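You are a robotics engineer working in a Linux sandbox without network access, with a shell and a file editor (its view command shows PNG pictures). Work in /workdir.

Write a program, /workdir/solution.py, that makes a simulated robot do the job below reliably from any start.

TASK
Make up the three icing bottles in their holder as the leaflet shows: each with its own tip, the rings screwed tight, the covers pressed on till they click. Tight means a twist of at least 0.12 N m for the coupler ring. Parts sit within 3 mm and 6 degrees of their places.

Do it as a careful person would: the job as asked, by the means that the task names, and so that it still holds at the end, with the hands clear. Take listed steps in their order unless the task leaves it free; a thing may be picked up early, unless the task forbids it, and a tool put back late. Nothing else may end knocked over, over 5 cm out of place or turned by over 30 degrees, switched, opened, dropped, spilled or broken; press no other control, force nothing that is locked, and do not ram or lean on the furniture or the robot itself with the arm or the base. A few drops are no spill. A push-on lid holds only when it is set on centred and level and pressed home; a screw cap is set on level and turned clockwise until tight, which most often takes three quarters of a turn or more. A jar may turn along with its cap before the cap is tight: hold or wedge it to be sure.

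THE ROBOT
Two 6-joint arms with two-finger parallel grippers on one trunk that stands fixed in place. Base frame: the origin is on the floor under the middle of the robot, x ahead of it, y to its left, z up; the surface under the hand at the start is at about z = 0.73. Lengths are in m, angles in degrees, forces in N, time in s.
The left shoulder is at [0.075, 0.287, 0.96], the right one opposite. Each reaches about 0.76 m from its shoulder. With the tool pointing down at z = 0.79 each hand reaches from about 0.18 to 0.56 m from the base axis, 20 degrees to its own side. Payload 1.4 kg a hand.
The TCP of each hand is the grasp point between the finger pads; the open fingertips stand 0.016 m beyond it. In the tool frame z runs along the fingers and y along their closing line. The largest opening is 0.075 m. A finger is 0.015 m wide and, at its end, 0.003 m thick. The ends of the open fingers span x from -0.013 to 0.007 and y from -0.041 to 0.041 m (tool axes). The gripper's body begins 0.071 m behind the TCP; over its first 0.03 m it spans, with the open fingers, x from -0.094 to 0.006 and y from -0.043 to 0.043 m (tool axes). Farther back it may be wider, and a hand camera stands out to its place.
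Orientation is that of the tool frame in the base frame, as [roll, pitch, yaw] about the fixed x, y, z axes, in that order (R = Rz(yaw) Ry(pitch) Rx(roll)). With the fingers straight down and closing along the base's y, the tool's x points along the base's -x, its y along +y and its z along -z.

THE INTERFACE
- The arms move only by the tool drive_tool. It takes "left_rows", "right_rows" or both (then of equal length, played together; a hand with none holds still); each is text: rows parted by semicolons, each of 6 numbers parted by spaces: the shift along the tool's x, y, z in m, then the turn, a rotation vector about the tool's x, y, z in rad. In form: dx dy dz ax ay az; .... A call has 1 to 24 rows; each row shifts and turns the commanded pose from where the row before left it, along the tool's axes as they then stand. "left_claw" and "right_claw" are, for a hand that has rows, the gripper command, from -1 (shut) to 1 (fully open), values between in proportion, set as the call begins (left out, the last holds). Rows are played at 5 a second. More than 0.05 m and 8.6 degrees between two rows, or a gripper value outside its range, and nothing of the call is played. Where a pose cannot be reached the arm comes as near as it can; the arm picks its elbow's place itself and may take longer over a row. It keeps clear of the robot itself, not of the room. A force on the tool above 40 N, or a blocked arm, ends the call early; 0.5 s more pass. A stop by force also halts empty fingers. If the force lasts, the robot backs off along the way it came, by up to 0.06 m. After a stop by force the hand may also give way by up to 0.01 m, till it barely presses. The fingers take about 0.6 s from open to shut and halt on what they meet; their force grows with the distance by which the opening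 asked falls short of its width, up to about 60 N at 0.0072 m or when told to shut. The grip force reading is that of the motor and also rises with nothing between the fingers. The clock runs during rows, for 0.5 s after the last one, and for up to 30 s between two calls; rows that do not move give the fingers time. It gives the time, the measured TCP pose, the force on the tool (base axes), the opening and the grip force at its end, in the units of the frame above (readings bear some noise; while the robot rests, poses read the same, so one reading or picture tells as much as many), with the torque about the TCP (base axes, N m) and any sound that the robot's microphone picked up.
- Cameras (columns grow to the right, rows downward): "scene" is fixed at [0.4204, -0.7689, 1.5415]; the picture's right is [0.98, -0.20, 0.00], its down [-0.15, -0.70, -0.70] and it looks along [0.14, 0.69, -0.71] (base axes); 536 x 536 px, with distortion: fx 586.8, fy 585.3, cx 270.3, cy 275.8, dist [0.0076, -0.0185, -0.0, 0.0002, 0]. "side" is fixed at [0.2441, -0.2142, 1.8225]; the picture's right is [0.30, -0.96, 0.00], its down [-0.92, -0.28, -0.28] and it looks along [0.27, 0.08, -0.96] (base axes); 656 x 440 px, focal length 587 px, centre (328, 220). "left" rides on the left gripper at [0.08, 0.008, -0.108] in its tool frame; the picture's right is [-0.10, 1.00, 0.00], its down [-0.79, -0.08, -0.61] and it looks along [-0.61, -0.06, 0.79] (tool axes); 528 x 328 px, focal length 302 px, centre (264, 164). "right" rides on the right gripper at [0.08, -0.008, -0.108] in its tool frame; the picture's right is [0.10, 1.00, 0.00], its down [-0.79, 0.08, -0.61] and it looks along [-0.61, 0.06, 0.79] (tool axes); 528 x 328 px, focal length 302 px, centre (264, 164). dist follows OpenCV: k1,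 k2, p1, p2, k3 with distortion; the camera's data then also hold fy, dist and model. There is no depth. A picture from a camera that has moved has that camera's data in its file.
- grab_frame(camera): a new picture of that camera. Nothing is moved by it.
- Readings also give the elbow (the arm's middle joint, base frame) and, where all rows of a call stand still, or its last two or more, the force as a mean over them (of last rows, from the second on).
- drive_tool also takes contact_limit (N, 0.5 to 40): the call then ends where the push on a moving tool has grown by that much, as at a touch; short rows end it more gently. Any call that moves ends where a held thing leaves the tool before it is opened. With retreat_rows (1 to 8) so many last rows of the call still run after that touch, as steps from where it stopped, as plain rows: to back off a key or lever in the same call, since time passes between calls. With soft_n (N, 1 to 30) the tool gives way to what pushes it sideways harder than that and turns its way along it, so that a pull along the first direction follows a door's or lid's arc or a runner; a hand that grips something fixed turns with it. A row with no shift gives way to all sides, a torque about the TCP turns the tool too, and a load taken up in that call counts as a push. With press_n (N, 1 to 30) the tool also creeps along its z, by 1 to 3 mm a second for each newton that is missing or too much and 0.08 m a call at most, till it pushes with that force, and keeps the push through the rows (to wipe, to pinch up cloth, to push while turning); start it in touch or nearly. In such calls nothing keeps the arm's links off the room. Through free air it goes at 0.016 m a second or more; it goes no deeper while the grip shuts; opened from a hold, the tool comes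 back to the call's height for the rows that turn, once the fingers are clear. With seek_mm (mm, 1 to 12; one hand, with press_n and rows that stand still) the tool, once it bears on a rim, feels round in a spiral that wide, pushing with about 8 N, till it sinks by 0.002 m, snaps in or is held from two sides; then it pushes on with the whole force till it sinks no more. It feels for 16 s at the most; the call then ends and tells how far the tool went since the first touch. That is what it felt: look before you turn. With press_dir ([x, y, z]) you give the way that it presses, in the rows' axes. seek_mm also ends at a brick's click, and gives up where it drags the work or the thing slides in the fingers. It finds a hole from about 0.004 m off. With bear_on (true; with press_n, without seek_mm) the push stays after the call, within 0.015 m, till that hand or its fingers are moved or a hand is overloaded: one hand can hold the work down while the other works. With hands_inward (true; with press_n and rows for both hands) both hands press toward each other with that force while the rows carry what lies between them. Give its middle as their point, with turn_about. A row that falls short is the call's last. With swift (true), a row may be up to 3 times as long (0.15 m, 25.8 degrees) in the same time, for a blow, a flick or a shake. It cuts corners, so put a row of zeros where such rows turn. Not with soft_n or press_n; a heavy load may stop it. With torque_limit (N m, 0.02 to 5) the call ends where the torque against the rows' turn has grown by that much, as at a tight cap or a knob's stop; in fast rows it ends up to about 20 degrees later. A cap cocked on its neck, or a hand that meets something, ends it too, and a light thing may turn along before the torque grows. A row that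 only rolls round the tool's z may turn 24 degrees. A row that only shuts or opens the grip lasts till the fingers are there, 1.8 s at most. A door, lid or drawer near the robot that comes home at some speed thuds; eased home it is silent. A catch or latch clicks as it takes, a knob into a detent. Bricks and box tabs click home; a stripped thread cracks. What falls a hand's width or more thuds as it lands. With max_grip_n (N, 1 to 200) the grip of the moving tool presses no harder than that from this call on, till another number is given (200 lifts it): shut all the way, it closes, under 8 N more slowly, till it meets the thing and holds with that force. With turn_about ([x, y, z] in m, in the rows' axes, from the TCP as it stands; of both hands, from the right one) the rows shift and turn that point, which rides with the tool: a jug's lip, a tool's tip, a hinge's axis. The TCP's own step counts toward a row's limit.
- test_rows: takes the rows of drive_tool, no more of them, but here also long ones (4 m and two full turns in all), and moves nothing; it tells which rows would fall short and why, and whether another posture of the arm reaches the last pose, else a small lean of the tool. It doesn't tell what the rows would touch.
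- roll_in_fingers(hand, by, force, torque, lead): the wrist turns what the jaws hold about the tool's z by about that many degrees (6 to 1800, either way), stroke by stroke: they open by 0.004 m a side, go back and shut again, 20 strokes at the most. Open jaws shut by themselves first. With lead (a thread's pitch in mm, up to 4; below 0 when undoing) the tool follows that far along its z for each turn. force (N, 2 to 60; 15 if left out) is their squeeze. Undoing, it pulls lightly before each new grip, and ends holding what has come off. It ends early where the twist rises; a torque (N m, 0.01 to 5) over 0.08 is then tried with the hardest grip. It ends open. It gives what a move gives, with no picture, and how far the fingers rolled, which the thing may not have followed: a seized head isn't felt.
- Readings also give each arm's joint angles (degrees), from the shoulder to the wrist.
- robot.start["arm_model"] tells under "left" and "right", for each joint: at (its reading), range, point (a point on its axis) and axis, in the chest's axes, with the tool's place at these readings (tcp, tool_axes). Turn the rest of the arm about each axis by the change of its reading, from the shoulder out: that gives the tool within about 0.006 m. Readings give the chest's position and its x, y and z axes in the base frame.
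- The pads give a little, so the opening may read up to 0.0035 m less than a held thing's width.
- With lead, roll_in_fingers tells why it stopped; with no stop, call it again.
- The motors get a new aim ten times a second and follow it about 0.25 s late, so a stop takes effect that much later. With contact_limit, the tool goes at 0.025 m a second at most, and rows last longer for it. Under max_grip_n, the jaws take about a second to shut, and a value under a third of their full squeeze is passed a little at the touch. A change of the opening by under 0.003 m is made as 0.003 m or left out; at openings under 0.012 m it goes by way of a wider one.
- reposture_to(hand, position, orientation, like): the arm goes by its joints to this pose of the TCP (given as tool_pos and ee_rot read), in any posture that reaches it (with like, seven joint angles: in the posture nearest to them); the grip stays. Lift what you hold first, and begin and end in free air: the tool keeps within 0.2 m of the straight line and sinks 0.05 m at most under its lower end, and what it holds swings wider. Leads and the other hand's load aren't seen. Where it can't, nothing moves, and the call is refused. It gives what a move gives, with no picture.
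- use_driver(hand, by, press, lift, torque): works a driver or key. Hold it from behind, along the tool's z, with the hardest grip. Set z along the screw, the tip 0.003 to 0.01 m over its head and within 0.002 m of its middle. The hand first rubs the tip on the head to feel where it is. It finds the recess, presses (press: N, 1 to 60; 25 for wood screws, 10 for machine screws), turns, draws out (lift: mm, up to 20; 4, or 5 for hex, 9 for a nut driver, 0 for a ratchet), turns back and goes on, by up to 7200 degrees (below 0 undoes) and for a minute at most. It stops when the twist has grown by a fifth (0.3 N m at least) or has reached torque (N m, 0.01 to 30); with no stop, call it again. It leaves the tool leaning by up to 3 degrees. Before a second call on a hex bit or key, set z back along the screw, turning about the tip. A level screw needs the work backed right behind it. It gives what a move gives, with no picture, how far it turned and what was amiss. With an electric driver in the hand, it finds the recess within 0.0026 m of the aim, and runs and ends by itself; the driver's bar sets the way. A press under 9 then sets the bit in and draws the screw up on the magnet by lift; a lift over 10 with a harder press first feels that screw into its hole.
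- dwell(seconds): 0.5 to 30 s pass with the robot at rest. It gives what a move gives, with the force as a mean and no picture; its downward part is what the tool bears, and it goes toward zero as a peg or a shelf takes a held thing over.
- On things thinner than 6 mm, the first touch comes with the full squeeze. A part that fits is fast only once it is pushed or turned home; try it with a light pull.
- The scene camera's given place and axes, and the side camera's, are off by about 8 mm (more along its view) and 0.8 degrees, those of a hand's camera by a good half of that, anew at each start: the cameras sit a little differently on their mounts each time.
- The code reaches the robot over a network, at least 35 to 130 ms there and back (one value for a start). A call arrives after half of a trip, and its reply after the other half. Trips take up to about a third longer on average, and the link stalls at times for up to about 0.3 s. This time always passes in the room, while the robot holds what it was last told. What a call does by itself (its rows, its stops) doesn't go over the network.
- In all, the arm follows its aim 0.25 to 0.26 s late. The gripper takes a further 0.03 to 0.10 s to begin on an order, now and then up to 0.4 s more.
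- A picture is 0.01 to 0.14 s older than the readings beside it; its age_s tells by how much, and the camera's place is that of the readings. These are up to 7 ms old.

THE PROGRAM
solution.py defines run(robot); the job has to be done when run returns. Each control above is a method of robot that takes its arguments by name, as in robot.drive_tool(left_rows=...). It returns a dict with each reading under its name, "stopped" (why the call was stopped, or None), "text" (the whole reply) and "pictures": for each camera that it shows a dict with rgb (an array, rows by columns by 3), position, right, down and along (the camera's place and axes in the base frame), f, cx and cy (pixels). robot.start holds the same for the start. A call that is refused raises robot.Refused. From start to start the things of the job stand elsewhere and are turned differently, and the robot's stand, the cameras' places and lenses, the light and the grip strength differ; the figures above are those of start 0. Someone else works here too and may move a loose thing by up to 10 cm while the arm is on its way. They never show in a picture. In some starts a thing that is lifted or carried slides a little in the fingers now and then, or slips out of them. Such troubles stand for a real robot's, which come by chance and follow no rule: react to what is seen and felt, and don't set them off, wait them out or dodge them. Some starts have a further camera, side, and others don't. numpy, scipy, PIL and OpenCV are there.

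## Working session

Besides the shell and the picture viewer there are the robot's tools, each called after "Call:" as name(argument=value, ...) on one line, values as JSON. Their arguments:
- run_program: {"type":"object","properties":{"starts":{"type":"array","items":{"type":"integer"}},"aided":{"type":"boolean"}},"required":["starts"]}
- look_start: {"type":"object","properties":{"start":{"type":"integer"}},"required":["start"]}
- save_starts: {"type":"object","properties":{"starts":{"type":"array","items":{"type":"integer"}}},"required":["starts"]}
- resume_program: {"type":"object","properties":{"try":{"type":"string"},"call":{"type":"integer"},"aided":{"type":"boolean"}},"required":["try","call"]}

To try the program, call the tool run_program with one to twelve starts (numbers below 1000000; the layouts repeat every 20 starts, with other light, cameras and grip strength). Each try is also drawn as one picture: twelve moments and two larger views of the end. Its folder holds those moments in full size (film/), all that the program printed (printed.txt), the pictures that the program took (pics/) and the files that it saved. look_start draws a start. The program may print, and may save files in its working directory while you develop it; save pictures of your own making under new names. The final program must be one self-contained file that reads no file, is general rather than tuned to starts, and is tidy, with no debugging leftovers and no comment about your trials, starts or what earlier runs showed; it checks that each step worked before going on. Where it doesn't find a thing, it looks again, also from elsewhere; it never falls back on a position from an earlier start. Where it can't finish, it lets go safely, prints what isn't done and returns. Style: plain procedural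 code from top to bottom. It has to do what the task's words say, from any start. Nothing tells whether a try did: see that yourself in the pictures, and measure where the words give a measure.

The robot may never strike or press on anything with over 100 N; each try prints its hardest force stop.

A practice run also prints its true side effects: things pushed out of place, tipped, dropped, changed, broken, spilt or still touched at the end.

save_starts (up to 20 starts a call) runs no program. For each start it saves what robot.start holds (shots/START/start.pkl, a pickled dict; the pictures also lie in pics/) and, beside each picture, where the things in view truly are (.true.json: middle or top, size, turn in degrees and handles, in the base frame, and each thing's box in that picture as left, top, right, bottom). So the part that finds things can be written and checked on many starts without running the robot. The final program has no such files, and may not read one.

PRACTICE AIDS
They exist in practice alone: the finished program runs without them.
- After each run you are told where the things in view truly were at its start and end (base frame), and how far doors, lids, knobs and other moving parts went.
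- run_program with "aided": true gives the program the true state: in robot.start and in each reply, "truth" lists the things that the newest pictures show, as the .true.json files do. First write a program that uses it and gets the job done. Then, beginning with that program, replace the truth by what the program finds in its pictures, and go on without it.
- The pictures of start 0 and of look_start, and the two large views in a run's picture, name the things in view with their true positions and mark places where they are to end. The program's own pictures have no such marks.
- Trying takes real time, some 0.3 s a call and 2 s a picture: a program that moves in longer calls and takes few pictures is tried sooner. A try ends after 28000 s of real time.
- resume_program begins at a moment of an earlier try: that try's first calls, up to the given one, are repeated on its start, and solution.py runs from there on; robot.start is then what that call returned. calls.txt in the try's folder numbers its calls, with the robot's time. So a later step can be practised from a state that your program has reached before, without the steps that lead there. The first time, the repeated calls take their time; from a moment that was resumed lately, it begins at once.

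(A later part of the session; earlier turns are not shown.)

```bash
cd /workdir; cat w/lg.sh; W=200 w/lg.sh 049_start420 "." 185 293 | grep -v "^.*find" | cut -c1-200
```

```text
#!/bin/bash
# usage: lg.sh run [grep-regex] [from] [to]
f=$(ls -d /workdir/runs/$1* | head -1)/log.txt
awk -v a=${3:-0} -v b=${4:-99999} '{n=substr($1,2)+0; if (n>=a && n<=b) print}' $f | grep -E "${2:-.}" | sed 's/  */ /g; s/\[ /[/g; s/ [0-9]*s\]/]/; s/np.float64//g; s/\([0-9]\.[0-9][0-9][0-9][0-9]\)[0-9]*/\1/g; s/ left/ L/; s/ right/ R/' | cut -c1-${W:-200}
[185] look put R [0.8 0.2 -1.4] [0.1 0.1 -0. ] ho:74 bo:78 yb:72 bt:75 gb:77 pb:72 gt:61 1.3s
[185] bt est [533.3 -48.8 893.9] lean 0.5 true-est [0.7 -0.2 0.1] yaw -80.0 tilt 1
[186] watch (1) [492.3 81.2 946.1] yaw -69.7 lean 130.3
[188] look put R [0.1 0.2 -0.3] [0. -0. -0.] ho:71 bo:81 yb:72 bt:70 gb:75 pb:72 gt:59 1.5s
[188] bt est [531.9 -49.2 887.8] lean 0.5 true-est [0.1 0.2 -0.8] yaw -80.0 tilt 1
[189] look put L [0.5 0.2 -0.6] [0.6 -0.5 0.2] ho:61 bo:79 r1:69 r3:63 c1:88 c3:90 yb:68 bt:93 gb:71 st:74 gt:38 3.5s
[189] bt est [532.5 -48.9 887.3] lean 0.6 true-est [-0.5 -0.1 -0.3] yaw -80.0 tilt 1
[190] settle (1) R at [534.6 -49.4 884.7] yaw 20.0 lean 156.3 miss [-0.2 -0.5 -1.4] [0.2 -0.3 -0. ] lag [-0.2 0.2 -0.8] [0.1 -0.2 0.2] F [4.0, 1.6, 0.2] w 22.8 g 14.3
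[202] lower (12) bearing 3.8 R at [534.7 -49.2 867.7] yaw 19.9 lean 156.0 miss [-0.3 -0.7 -0.5] [0.1 -0. 0.1] lag [-0.6 -0.6 -3.9] [0.3 0.3 -0.1] F [-4.6, -3.4, -0.5] w 22.8 g 14.8
[203] look put R [0.3 -0. 0.3] [0.1 -0.1 0. ] ho:73 bo:80 yb:76 bt:78 gb:73 pb:71 gt:64 1.5s
[203] bt est [532.2 -47.8 867.9] lean 0.5 true-est [-0.2 -0.2 0.1] yaw -81.0 tilt 0
[204] look put L [0.1 -0.6 0.1] [0.1 -0.1 0. ] ho:56 bo:80 r1:69 r3:62 c1:89 c3:88 yb:63 bt:93 gb:71 st:76 gt:37 3.9s
[204] bt est [532.3 -47.7 867.8] lean 0.4 true-est [-0.3 -0.3 0.2] yaw -81.0 tilt 0
[204] is_on (0) black tip True [0.7 0.8 0.6] [0.2 -0.4 10.1]
[208] look check_seated R [0.4 -0.1 -0.7] [0.1 0.1 -0.1] ho:71 bo:82 yb:78 bt:82 gb:77 pb:73 gt:70 1.4s
[208] bt est [532.4 -47.7 867.7] lean 0.7 true-est [-0.4 -0.3 0.3] yaw -81.0 tilt 0
[209] look check_seated L [0.1 -0.5 0.2] [0.1 -0.1 0. ] ho:60 bo:79 r1:70 r3:59 c1:87 c3:90 yb:63 bt:77 gb:69 st:75 gt:39 2.0s
[209] bt est [532.3 -47.6 867.6] lean 0.6 true-est [-0.3 -0.4 0.4] yaw -81.0 tilt 0
[209] check_seated (2) black tip [0.3 0.5 0.5] [-0.3 0.2 -0. ]
[209] PART silver tip cp 209
[211] plan_carry (0) silver tip ('left', '[449.6 -144.2 759.9] yaw -40.0 lean 145.0', -30)
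[214] look take L [0.6 0.9 -2. ] [0.1 0. 0. ] ho:61 bo:82 r1:74 r2:73 r3:74 c1:90 c2:90 c3:90 yb:53 st:68 gt:72 1.9s
[214] st est [446.5 -150.2 758.9] lean 0.0 true-est [0.5 0.2 0.1] yaw -90.0 tilt 0
[216] look take L [0.6 0.3 -0.8] [0. -0.1 0. ] ho:53 bo:81 r1:72 r2:65 r3:69 c1:92 c2:90 c3:91 st:69 gt:82 1.1s
[216] st est [446.3 -149.9 758.8] lean 0.0 true-est [0.7 -0.1 0.2] yaw -90.0 tilt 0
[218] settle (1) L at [448.1 -143.6 759.6] yaw -40.0 lean 145.2 miss [0.4 -0.9 0.4] [-0.1 -0.2 0. ] lag [0.2 -1.6 -1.3] [0.1 -0.1 0. ] F [-0.5, 0.2, 0.0] w 48.5 g 0.0
[219] set_jaws (1) L at [448.2 -143.8 756.9] yaw -40.1 lean 145.1 lag [0.1 -1.5 1.4] [-0.1 0.2 0.1] F [0.8, 0.1, -0.2] w 22.6 g 9.4
[220] set_jaws (1) L at [448.2 -143.8 756.9] yaw -40.1 lean 145.1 lag [0.1 -1.5 1.4] [-0.1 0.2 0.1] F [-0.2, 0.3, 0.7] w 22.6 g 10.1
[222] look take L [-0. -0.4 -0.7] [0. -0. -0.1] ho:52 bo:81 r1:71 r3:70 c1:90 yb:60 st:72 gt:72 1.0s
[222] st est [444.7 -147.6 771.5] lean 0.6 true-est [4.3 -3.4 -0.5] yaw -72.0 tilt 1
[225] look put L [-0.9 -2.2 0.3] [0. 0. -0.1] ho:68 bo:83 r2:75 r3:68 c2:89 c3:90 yb:67 bt:83 gb:64 st:74 pb:70 1.8s
[225] st est [529.6 32.9 894.1] lean 0.6 true-est [4.4 -2.9 -0.1] yaw -62.0 tilt 1
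[226] watch (1) [480.3 -89. 944.4] yaw 64.7 lean 130.4
[228] look put L [0. -0.9 0.2] [0.1 -0. -0.1] ho:65 bo:79 r2:78 r3:71 c2:89 c3:91 yb:69 bt:83 gb:59 st:69 pb:69 1.3s
[228] st est [530.3 34. 888.1] lean 0.7 true-est [4.7 -3. -0.1] yaw -62.0 tilt 1
[229] look put R [0.5 0.6 -0.5] [0. 0. -0.2] ho:62 bo:79 yb:74 bt:76 gb:73 st:54 pb:72 2.3s
[229] st est [529.6 34.3 885.2] lean 4.1 true-est [5.4 -3.3 2.8] yaw -62.0 tilt 1
[232] settle (3) L at [532.2 38.7 881.9] yaw -30.1 lean 142.4 miss [0.6 -0.1 0.9] [-0.1 -0.4 0.1] lag [2.4 -0.5 5.9] [-0.7 -0.8 0.4] F [1.9, -0.7, 0.5] w 22.6 g 9.5
[242] lower (10) bearing 16.2 L at [535.6 36.5 874.3] yaw -30.1 lean 140.9 miss [-2.8 2.1 -7.5] [0.4 1.1 0.1] lag [-8.1 3.7 -16.5] [0.9 3.1 0.1] F [-0.9, 1.0, 3.2] w 22.6 g 9.5
[243] look put L [1. 0.3 1. ] [-0.1 -0.1 0. ] ho:64 bo:79 r2:70 r3:68 c2:90 c3:82 yb:71 bt:79 gb:62 st:86 pb:61 1.8s
[243] st est [539. 30.4 878.9] lean 2.4 true-est [2. -1.4 0.1] yaw -62.0 tilt 1
[244] look put R [0.7 0.6 -0.2] [0.1 0.1 -0. ] ho:62 bo:79 bt:75 gb:68 st:47 pb:70 5.7s
[244] st est [535.4 32.9 877.3] lean 4.6 true-est [5.6 -4.9 1.7] yaw -62.0 tilt 1
[244] is_on (0) silver tip False [2.5 -0.3 10.3] [2.9 3.1 9.4]
[246] look put L [-0.3 -0.1 -0.5] [0.1 -0. 0. ] ho:65 bo:77 r2:67 r3:67 c2:91 c3:88 yb:72 bt:84 gb:63 st:70 pb:62 1.4s
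[246] st est [530.1 35.2 882. ] lean 0.8 true-est [5.9 -4.2 1. ] yaw -62.0 tilt 4
[247] look put R [0.8 0.5 -0.3] [0.1 0. -0. ] ho:62 bo:79 bt:75 gb:69 st:50 pb:73 2.0s
[247] st est [529.9 35.4 882.1] lean 0.3 true-est [6.1 -4.4 0.9] yaw -62.0 tilt 4
[249] settle (2) L at [533.9 38.4 881.9] yaw -30.0 lean 137.0 miss [-0.6 -0.4 -2. ] [0.2 0.4 -0. ] lag [1.3 -2. 3. ] [-0.6 -0.2 0.1] F [-2.6, 1.0, -0.7] w 22.6 g 9.8
[259] lower (10) bearing 18.8 L at [536.7 36.1 873.8] yaw -30.0 lean 136.5 miss [-3.3 2. -9.9] [0.4 0.9 -0. ] lag [-10.3 4.9 -19. ] [1.4 3.3 -0. ] F [-1.6, -0.5, 3.5] w 22.6 g 9.9
[260] look put L [0.6 -0.3 1.1] [-0.1 -0.1 0. ] ho:61 bo:79 r2:74 r3:67 c2:91 c3:89 yb:70 bt:80 gb:59 st:79 pb:61 1.6s
[260] st est [535.8 31.8 879.1] lean 0.4 true-est [6.2 -4.8 0.9] yaw -62.0 tilt 4
[261] look put R [0.5 0.6 0.2] [0. 0. -0.1] ho:62 bo:80 bt:75 gb:69 st:43 pb:69 3.3s
[261] st est [535.9 31.7 878.9] lean 0.2 true-est [6.1 -4.7 1.1] yaw -62.0 tilt 4
[261] is_on (0) silver tip False [4.4 -2.6 11.9] [-0.2 -0.5 10.1]
[263] look put L [-0.2 -0.1 -0.5] [0.1 0. 0. ] ho:63 bo:79 r2:71 r3:67 c2:91 c3:88 yb:73 bt:79 gb:63 st:79 pb:61 1.5s
[263] st est [530.2 35.1 881.4] lean 1.0 true-est [5.8 -4.1 0.6] yaw -61.0 tilt 4
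[264] look put R [0.6 0.4 0.2] [0. 0. -0.1] ho:62 bo:79 bt:75 gb:67 st:47 pb:74 2.2s
[264] st est [530.1 35.2 881.4] lean 0.8 true-est [5.9 -4.2 0.6] yaw -61.0 tilt 4
[264] settle (0) L at [531.4 39.2 877.4] yaw -30.1 lean 137.4 miss [-0.1 0. 1.6] [-0.5 -0.3 0. ] lag [1.7 -1.1 4.6] [-0.4 -0.3 0. ] F None w 22.6 g None
[273] lower (9) bearing 17.7 L at [534.1 37.2 873.1] yaw -30.1 lean 135.9 miss [-2.8 2. -10.1] [0.5 0.8 0.1] lag [-9.6 4.4 -17.9] [1.1 3.2 0.2] F [-3.8, 1.2, 2.6] w 22.6 g 9.3
[274] look put L [0.7 -0.3 0.9] [-0. -0.2 0. ] ho:62 bo:79 r2:67 r3:68 c2:91 c3:87 yb:71 bt:77 gb:57 st:66 pb:33 2.0s
[274] st est [533.4 32.8 878.1] lean 0.8 true-est [6.6 -4.8 0.9] yaw -61.0 tilt 2
[275] look put R [0.5 0.5 0.3] [0.1 0.1 0.1] ho:62 bo:79 bt:76 gb:72 st:49 pb:74 4.6s
[275] st est [535.3 31.3 878. ] lean 6.6 true-est [4.7 -3.3 1. ] yaw -61.0 tilt 2
[275] is_on (0) silver tip False [1.5 -1.9 11.1] [3.6 5.2 10.7]
[277] look put L [-0.8 -0.1 -0.1] [0.2 -0. -0.1] ho:60 bo:82 r2:69 r3:65 c2:88 c3:93 yb:64 bt:81 gb:56 st:79 pb:49 1.5s
[277] st est [529.7 35. 879.9] lean 1.3 true-est [5.3 -4. 1.1] yaw -60.0 tilt 7
[278] look put R [0.6 0.5 0.3] [0.1 0.1 0. ] ho:62 bo:79 bt:76 gb:71 st:48 pb:76 2.8s
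[278] st est [530. 34.8 879.8] lean 1.9 true-est [5. -3.8 1.2] yaw -60.0 tilt 7
[281] settle (3) L at [533.2 38.4 878.3] yaw -30.2 lean 128.5 miss [-0.2 0.2 -0.2] [0.1 0.3 0.2] lag [1.3 -1.2 5.3] [-0.7 -0.5 0.3] F [1.1, -0.7, -0.6] w 22.1 g 16.5
[290] lower (9) bearing 16.0 L at [536.5 36.8 872.8] yaw -30.0 lean 127.4 miss [-3.5 1.8 -10.7] [0.6 1.2 0. ] lag [-8.9 4.3 -16.2] [1.2 3.2 0. ] F [1.6, -1.5, 2.3] w 22.1 g 15.4
[291] look put L [0.3 -0.7 0.9] [-0.1 -0.1 -0. ] ho:61 bo:82 r2:72 r3:62 c2:89 yb:65 bt:83 gb:55 st:80 pb:45 2.3s
[291] st est [537.1 30.9 878.9] lean 1.5 true-est [4.9 -3.9 2.1] yaw -59.0 tilt 10
[292] look put R [0.5 0.6 0.2] [0.1 0. -0. ] ho:62 bo:79 bt:74 gb:72 st:49 pb:69 4.8s
[292] st est [537.2 30.9 878.9] lean 1.5 true-est [4.8 -3.9 2.1] yaw -59.0 tilt 10
[292] is_on (0) silver tip False [6.1 -3.7 11.9] [-0.8 -1.6 11.2]
[292] TROUBLE the silver tip does not go onto its seat
```

```bash
cd /workdir && ls && wc -l src/*.py && cat mk.sh && ls runs | tail -30 && df -h . | tail -1
```

```text
__pycache__
mk.sh
old
pics
runs
shots
solution.py
src
start0
w
  194 src/a_model.py
  358 src/b_filter.py
  167 src/c_move.py
  191 src/d_look.py
  193 src/d_plan.py
   49 src/dev.py
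  459 src/e_work.py
   24 src/exp1.py
   81 src/exp2.py
   15 src/exp3.py
   79 src/hooks.py
   50 src/inject.py
    9 src/run1.py
   17 src/run2.py
    7 src/run3.py
   31 src/run4.py
   14 src/run5.py
   19 src/run6.py
   17 src/run7.py
 1974 total
#!/bin/bash
# mk.sh final | dev [checkpoint [steps]]
cd /workdir/src; F="a_model.py b_filter.py c_move.py d_look.py d_plan.py e_work.py"
if [ "$1" = final ]; then cat $F > ../solution.py; else cat $F dev.py hooks.py > ../solution.py; echo "RESUME = '${2:+/workdir/runs/$2}'; STEPS = ${3:-0}" >> ../solution.py; fi
python3 -m py_compile ../solution.py && python3 -m pyflakes ../solution.py 2>/dev/null | head
040_start501
040_start502
040_start503
040_start504
040_start505
040_start506
040_start507
040_start508
040_start509
040_start510
040_start511
041_start503
042_start503
043_start503
044_start503
045_start503
046_start503
047_start503
049_start321
049_start414
049_start415
049_start416
049_start417
049_start418
049_start419
049_start420
049_start421
049_start422
049_start423
049_start503
/dev/vda        252G  4.8G   77G   6% /
```

```bash
cd /workdir && sed -n 1,420p src/e_work.py
```

```text
# ---------------------------------------------------------------- taking and putting

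# How each kind is held: the tool z that lies on its axis, that point's height on it, its width
# there and the opening before (mm). The first is the usual hold, the others are for tight spots.
HOLDS = {"bottle": [(0, 66, 44, 66), (0, 70, 44, 56)],
         "tip": [(11, 13.5, 26, 48), (11, 15, 25, 38), (11, 30, 17, 28)],
         "ring": [(14, 7.5, 38, 60), (12.5, 8.5, 38, 50)],
         "cover": [(14, 8, 20, 42), (12, 10, 20, 32)]}
# Each kind's seat: its height on what carries it, how far above that the two first meet, and how
# far above it the thing may be let go (mm). A ring that stays higher rests on the tip's flange.
SEATS = {"bottle": (POCKET_FLOOR, 36, 4), "tip": (99.5, 12, 4), "ring": (98.5, 43, 1.5),
         "cover": (129, 13, 4)}


def grip_pose(thing, at, yaw, tilt, hold=0):
    depth, height = np.array(HOLDS[thing["kind"]][hold][:2]) / 1000
    return tool_at(carry(at, UP * height), yaw, tilt) @ pose((0.001, 0, -depth))


def open_width(thing, hold=0):
    return HOLDS[thing["kind"]][hold][3] / 1000


def seat_pose(thing):
    return where(thing["seat"]["parent"]) @ thing["seat"]["link"]


def room_at(world, hand, thing, grip):
    """How far the open hand stays from everything else when it is around a thing (m)."""
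    points = hand_points(open_width(thing))
    body = points[points[:, 2] < 0.003]
    return min(0.015, clearance(world, hand, carry(grip, body), [thing["name"]]),
               clearance(world, hand, carry(grip, points), [thing["name"], "board"]) + 0.004)


def best_yaw(world, hand, thing, at, tilt, above):
    """The yaw that lets the hand reach a thing at this pose with the most room, or None."""
    natural = np.degrees(np.arctan2(at[1, 3] - 0.287 * side(hand), at[0, 3]))
    square = heading(at) % 90 + np.array([-90, 0])
    choices = []
    for yaw in square if thing["kind"] == "bottle" else range(-90, 91, 10):
        grip = grip_pose(thing, at, yaw, tilt)
        room = room_at(world, hand, thing, grip)
        choices.append((room - 4e-5 * abs(yaw - natural), room, yaw, grip))
    for _, room, yaw, grip in sorted(choices, key=lambda choice: -choice[0]):
        if room > 0.004 and all(solve_arm(hand, raised(grip, height), bend=45) is not None
                                for height in (above, -0.01)):
            return yaw
    return None


def plan_carry(world, thing):
    """The hand, its grip and its last yaw that carry an upright thing to its seat, or None."""
    start, end, above = where(thing), seat_pose(thing), thing["seat"]["mouth"] + 0.02
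    for tilt, name in itertools.product(range(20, 51, 5), HANDS) if lean(start) < 45 else ():
        first = best_yaw(world, world[name], thing, start, tilt, 0.06)
        last = None if first is None else best_yaw(world, world[name], thing, end, tilt, above)
        if last is not None:
            return world[name], grip_pose(thing, start, first, tilt), last
    return None


def plan_rescue(world, thing):
    """The hand, grip and hold for a thing that has fallen over or stands in a tight spot.

    The more the fingers come from its top, the more nearly upright they can set it down.
    """
    at, choices = where(thing), []
    if is_lying(at):
        turns = np.add.outer((0, 180), (-20, 0, 20)).ravel()
    else:
        turns = range(0, 360, 90 if thing["kind"] == "bottle" else 10)
    for name, hold in itertools.product(HANDS, range(1, len(HOLDS[thing["kind"]]))):
        points = hand_points(open_width(thing, hold))
        for turn, tilt in grid(turns, range(-35, 51, 5)):
            grip = grip_pose(thing, at, heading(at) + turn, tilt, hold)
            room = min(0.008, clearance(world, world[name], carry(grip, points), [thing["name"]]))
            from_top, askew = -grip[:3, 2] @ at[:3, 2], abs(grip[:3, 1] @ at[:3, 2])
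            near = at[1, 3] * side(world[name])
            if room > 0.0015:
                score = min(from_top, 0.8) - askew + 20 * room + 0.1 * near
                choices.append((score, world[name], grip, hold))
    for _, hand, grip, hold in sorted(choices, key=lambda choice: -choice[0]):
        if all(solve_arm(hand, raised(grip, up), bend=40) is not None for up in (0.05, -0.005)):
            return hand, grip, hold
    raise Trouble("no hand can take the " + thing["name"])


def take(world, hand, thing, grip, hold=0):
    """Pick a thing up, making sure on the way that it is still where the plan has it."""
    name, planned = thing["name"], where(thing)
    set_jaws(world, hand, open_width(thing, hold))
    travel(world, hand, raised(grip, 0.05))
    for height in (0.008, 0.002):
        loosen(world, thing, spread((0.7, 0.7, 0), 0))
        thing["known"] = look(world, hand)[1].get(name, (0,))[0] > 0.4
        moved = gap(planned, where(thing))
        if not thing["known"] or norm(moved[:2]) > 0.008 or norm(moved[3:]) > 0.15:
            raise Trouble("the " + name + " is not where it was")
        goal = where(thing) @ inverse(planned) @ grip
        move(world, hand, [raised(goal, height)], 1.5 * height + 0.001)
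    settle(world, hand, goal, 0.0012, 0.0012)
    for force in (6, 30 if thing["kind"] == "bottle" else 15):
        set_jaws(world, hand, 0, force)
    if abs(hand["width"] * 1000 - HOLDS[thing["kind"]][hold][2] + 1) > 4.5:
        thing["known"] = False
        raise Trouble("the " + name + " is not between the fingers")
    link = inverse(where(hand)) @ where(thing)
    link = pose(turn=np.cross(link[:3, 2], link[:3, 2] * (1, 0, 1))) @ link  # the pads square it
    link[1, 3] = 0
    attach(world, thing, hand, link, spread(1, 2))
    if thing["kind"] == "tip":  # its cone rolls between the pads as they shut
        loosen_grip(world, thing, 2.5, 0)
    hand.update(held=thing, grip=hand["width"])
    move(world, hand, [where(hand), raised(where(hand), 0.02)], 0.008)
    look(world, hand)


def over_seat(hand, yaw, height):
    """The tool pose, at about this yaw, that holds the hand's load this high over its seat."""
    at, back = raised(seat_pose(hand["held"]), height), inverse(hand["held"]["link"])
    turn = yaw - heading(at @ back)
    return at @ spun(90 * round(turn / 90) if hand["held"]["kind"] == "bottle" else turn) @ back


def look_with_both(world, hand, thing):
    """Let both cameras look; gives the better share of a thing's outline that they find."""
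    return max(look(world, looker)[1].get(thing["name"], (0,))[0]
               for looker in (hand, other_hand(world, hand)))


def is_on(thing, distance, slant, height):
    """Whether a thing is within a distance (m), a slant (degrees) and a height (m) of its seat."""
    local = inverse(seat_pose(thing)) @ where(thing)
    return norm(local[:3, 3]) < distance and lean(local) < slant and local[2, 3] < height


def lose(thing):
    thing.update(link=where(thing), parent=None, known=False, done=False)


def check_seated(world, hand, thing):
    """Make sure that the pictures show a thing on its seat; a bottle may have shifted under it."""
    for _ in range(3):
        if thing["parent"]["kind"] == "bottle":
            loosen(world, thing["parent"], spread((0.8, 0.8, 0), (0.3, 0.3, 2)))
        if look_with_both(world, hand, thing) > 0.45 and is_on(thing, 0.004, 6, 0.004):
            return
        loosen(world, thing, spread(1.5, 2))
    lose(thing)
    raise Trouble("the " + thing["name"] + " does not sit right")


def put(world, hand, yaw):
    """Lower the held thing onto its seat, without pressing it, while the other hand watches."""
    thing = hand["held"]
    seat, mouth = thing["seat"], thing["seat"]["mouth"]
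    for _ in range(2):
        travel(world, hand, over_seat(hand, yaw, mouth + 0.014))
        look(world, hand)
        if norm(gap(where(hand), over_seat(hand, yaw, mouth + 0.014))[:2]) < 0.015:
            break
    watch(world, other_hand(world, hand), raised(seat_pose(thing), mouth)[:3, 3])
    if thing["kind"] == "ring":
        check_seated(world, hand, seat["tip"])
    for ahead in (0, 0, -0.002, 0.002):  # the hand's own camera tells this direction worst
        move(world, hand, [over_seat(hand, yaw, mouth + 0.008)], 0.005)
        if look_with_both(world, hand, thing) < 0.35:
            raise Trouble("the " + thing["name"] + " is not seen in the fingers")
        shift = pose(carry(spun(yaw), (ahead, 0, 0)))
        settle(world, hand, shift @ over_seat(hand, yaw, mouth + 0.004), 0.0007, 0.0025)
        lower(world, hand, shift @ over_seat(hand, yaw, 0))
        look_with_both(world, hand, thing)
        if is_on(thing, 0.005, 8, seat["slack"]):
            return
    raise Trouble("the " + thing["name"] + " does not go onto its seat")


def release(world, hand, thing):
    """Stop pushing, and open the fingers."""
    move(world, hand, [where(hand)], 0.008)
    set_jaws(world, hand, open_width(thing) - 0.008)


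def draw_back(world, hand):
    move(world, hand, [where(hand) @ pose((0, 0, -0.045))], 0.012)


def let_go(world, hand, parent, link):
    """Leave the held thing at this place on a parent (None for the base)."""
    thing, hand["held"] = hand["held"], None
    release(world, hand, thing)
    attach(world, thing, parent, link, spread(0.8, (1.5, 1.5, 3 * (thing["kind"] == "bottle"))))
    draw_back(world, hand)


def touching(hand, at):
    """The tool pose, straight over or under this one, at which its load just meets the table."""
    return raised(at, TABLE - lowest(hand["held"], at @ hand["held"]["link"]))


def plan_set_down(world, hand):
    """A tool pose over the free table before the board, which both hands reach at many tilts.

    It leaves the held thing so nearly upright that it comes to stand, or else lying.
    """
    thing, choices = hand["held"], []
    for x, y, yaw, tilt in grid((0.32, 0.35), (0.15, 0.22), (90, 45), range(-45, 51, 5)):
        at = touching(hand, tool_at((x, y * side(hand), 0), -yaw * side(hand), tilt))
        leaning = lean(at @ thing["link"])
        off = leaning if leaning < 28 else 30 + abs(leaning - RESTS[thing["kind"]][1])
        choices.append((off, at))
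    for _, at in sorted(choices, key=lambda choice: round(choice[0])):
        if (room_for(world, thing, at @ thing["link"]) > 0.03
                and room_at(world, hand, thing, at) > 0.004
                and solve_arm(hand, at, bend=45) is not None
                and route(world, hand, raised(at, 0.02))):
            return at
    raise Trouble("no spot to set the " + thing["name"] + " down")


def set_down(world, hand):
    """Leave the held thing on the free table."""
    thing = hand["held"]
    move(world, hand, [raised(where(hand), 0.045)], 0.008)
    park(world, other_hand(world, hand))
    look(world, hand)
    at = plan_set_down(world, hand)
    travel(world, hand, raised(at, 0.02))
    look(world, hand)
    lower(world, hand, raised(touching(hand, at), -0.001))
    let_go(world, hand, None, where(thing))
    park(world)
    lose(thing)


def fetch(world, thing):
    """Set a thing on its seat, by way of the free table where it cannot go straight there."""
    for _ in range(4):
        if not thing["known"]:
            search(world, thing)
        park(world)
        plan = plan_carry(world, thing)
        if plan is not None:
            hand, grip, yaw = plan
            take(world, hand, thing, grip)
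            put(world, hand, yaw)
            let_go(world, hand, thing["seat"]["parent"], thing["seat"]["link"])
            check_seated(world, hand, thing)
            return
        hand, grip, hold = plan_rescue(world, thing)
        take(world, hand, thing, grip, hold)
        set_down(world, hand)
    raise Trouble("the " + thing["name"] + " does not come to stand")


def free_hands(world):
    """After a step has gone wrong: set down what is held, open the fingers and draw back."""
    for hand in (world[name] for name in HANDS):
        thing = hand["held"]
        if thing and not hand["slipped"]:
            try:
                set_down(world, hand)
            except Trouble:
                if not hand["slipped"]:
                    raise
        if hand["held"]:
            lose(thing)
            hand.update(held=None, slipped=False)
        if where(hand)[2, 3] < 0.92:
            set_jaws(world, hand, max(hand["width"], 0.05))
            draw_back(world, hand)


# ---------------------------------------------------------------- screwing and pressing

RING_PITCH, RING_HOME = 0.0034, 0.089  # a turn's lead, and the tight ring's height on its bottle
TIGHT = 0.27  # N m beyond the friction, well over the 0.12 that is asked


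def stack_grip(thing, yaw, tilt):
    """The tool pose around a ring or cover that lies on the axis of its bottle."""
    foot = carry(where(thing["parent"]), UP * thing["link"][2, 3])
    return grip_pose(thing, pose(foot), yaw, tilt)


def plan_strokes(world, thing):
    """The hand, least tilt and falling yaws of a long clockwise stroke around a seated thing."""
    best = (None, 0, [])
    for tilt, name in itertools.product(range(20, 41, 5), HANDS):
        yaws = []
        for yaw in range(90, -91, -5):
            grip = stack_grip(thing, yaw, tilt)
            free = (solve_arm(world[name], raised(grip, 0.01), bend=45) is not None
                    and room_at(world, world[name], thing, grip) > 0.004)
            yaws = yaws + [yaw] if free else []
            if len(yaws) > len(best[2]):
                best = (world[name], tilt, yaws)
        if len(best[2]) > (16 if thing["kind"] == "ring" else 5):
            break
    if len(best[2]) < 6:
        raise Trouble("no hand can get at the " + thing["name"])
    spare = max(0, len(best[2]) - 21) // 2
    return best[0], best[1], best[2][spare:spare + 21]


def reach_around(world, hand, thing, yaw, tilt):
    """Bring the open fingers around a seated thing."""
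    set_jaws(world, hand, open_width(thing) - 0.008)
    for _ in range(2):
        travel(world, hand, stack_grip(thing, yaw, tilt) @ pose((0, 0, -0.045)))
        look(world, hand)
        if norm(gap(where(hand) @ pose((0, 0, 0.045)), stack_grip(thing, yaw, tilt))[:3]) < 0.015:
            break
    move(world, hand, [stack_grip(thing, yaw, tilt)], 0.012)


def line_up(world, hand, thing, yaw, tilt):
    """Centre the open fingers on a seated thing, whose bottle has some play in its pocket."""
    loosen(world, thing["parent"], spread((0.3, 0.3, 0), (0, 0, 2)))
    loosen(world, thing, spread((0, 0, 0.6), 0))
    look(world, hand)
    settle(world, hand, stack_grip(thing, yaw, tilt), 0.0012, 0.0015)


def twist_tight(world, hand, ring, tilt, friction):
    """Turn a ring on in small steps with a firm grip; gives whether it holds against that.

    The bottle turns along till its pocket holds it, and is then turned back square.
    """
    yaw, torques = heading(where(hand)), [0]
    set_jaws(world, hand, 0, 35)
    for turn in np.arange(0, 40, 1.25):
        move(world, hand, [stack_grip(ring, yaw - turn, tilt)], push=1)
        torques.append(hand["torque"] - friction)
        if min(torques[-2:]) > TIGHT:
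            move(world, hand, [stack_grip(ring, heading(where(hand)) + 4.5, tilt)], turn=1.5)
            return True
    return False


def screw_down(world, ring):
    """Turn a ring clockwise, stroke by stroke, till it is tight at the foot of its thread."""
    park(world)
    hand, tilt, yaws = plan_strokes(world, ring)
    reach_around(world, hand, ring, yaws[0], tilt)
    frictions, resisted = [], False
    for _ in range(int(5 * 360 / (yaws[0] - yaws[-1])) + 6):
        line_up(world, hand, ring, yaws[0], tilt)
        low = ring["link"][2, 3] < RING_HOME + 0.002
        tight = False
        if resisted:
            tight = twist_tight(world, hand, ring, tilt, np.median(frictions))
            resisted = False
        else:
            set_jaws(world, hand, 0, 15)
            reply = move(world, hand, [stack_grip(ring, yaw, tilt) for yaw in yaws], push=2,
                         torque_limit=0.15)
            frictions.append(hand["torque"])
            resisted = reply["short"] or hand["torque"] > np.median(frictions) + 0.07
        end = heading(where(hand))
        height = max(RING_HOME, ring["link"][2, 3] - RING_PITCH * (yaws[0] - end) / 360)
        ring["link"] = raised(ring["link"], height - ring["link"][2, 3])
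        release(world, hand, ring)
        if tight:
            draw_back(world, hand)
            if not low:
                raise Trouble("the " + ring["name"] + " jams above its seat")
            return
        move(world, hand, [stack_grip(ring, yaw, tilt) for yaw in yaws[::-1] if yaw >= end - 1])
    raise Trouble("the " + ring["name"] + " does not get tight")


def press_home(world, cover):
    """Push a cover straight down and ease off, harder each time, till it clicks."""
    park(world)
    hand, tilt, yaws = plan_strokes(world, cover)
    yaw = yaws[len(yaws) // 2]
    reach_around(world, hand, cover, yaw, tilt)
    line_up(world, hand, cover, yaw, tilt)
    set_jaws(world, hand, 0, 15)
    at, clicks = where(hand), world["clicks"]
    for _ in range(7):
        force = cover["push"] = min(cover.get("push", 8) + 4, 44)
        pushes = np.interp(range(24), (0, 11, 15, 23), (2, force, force, 2))
        aims = [aim_for(hand, at, push) for push in pushes]
        reply = play(world, hand, aims, max_grip_n=force + 10)
        if world["clicks"] > clicks or reply["short"]:
            break
    release(world, hand, cover)
    draw_back(world, hand)
    if world["clicks"] == clicks:
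        raise Trouble("the " + cover["name"] + " does not click")


# ---------------------------------------------------------------- the job

def list_parts(world):
    """Give each part its seat; gives the parts in the order of the leaflet's steps."""
    order = {kind: sorted((world[f"{kind} {number}"] for number in "123"),
                          key=lambda thing: -where(thing)[0, 3]) for kind in ("ring", "cover")}
    order["bottle"] = [world[colour + " bottle"] for colour in LEAFLET]
    order["tip"] = [world[finish + " tip"] for finish, _ in LEAFLET.values()]
    for kind, sizes in SEATS.items():
        height, mouth, slack = np.array(sizes) / 1000
        for thing, (colour, (finish, pocket)) in zip(order[kind], LEAFLET.items()):
            parent, shift = ("holder", pocket) if kind == "bottle" else (colour + " bottle", 0)
            thing["seat"] = {"parent": world[parent], "tip": world[finish + " tip"],
                             "link": pose((0, shift * POCKET_PITCH / 1000, height)),
                             "mouth": mouth, "slack": slack}
    return [thing for kind in SEATS for thing in order[kind]]


def fit_part(world, thing):
    """Set a part on its seat, unless it is there already, and make it fast."""
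    if thing["parent"] is None:
        thing["clicks"] = world["clicks"]
        fetch(world, thing)
```

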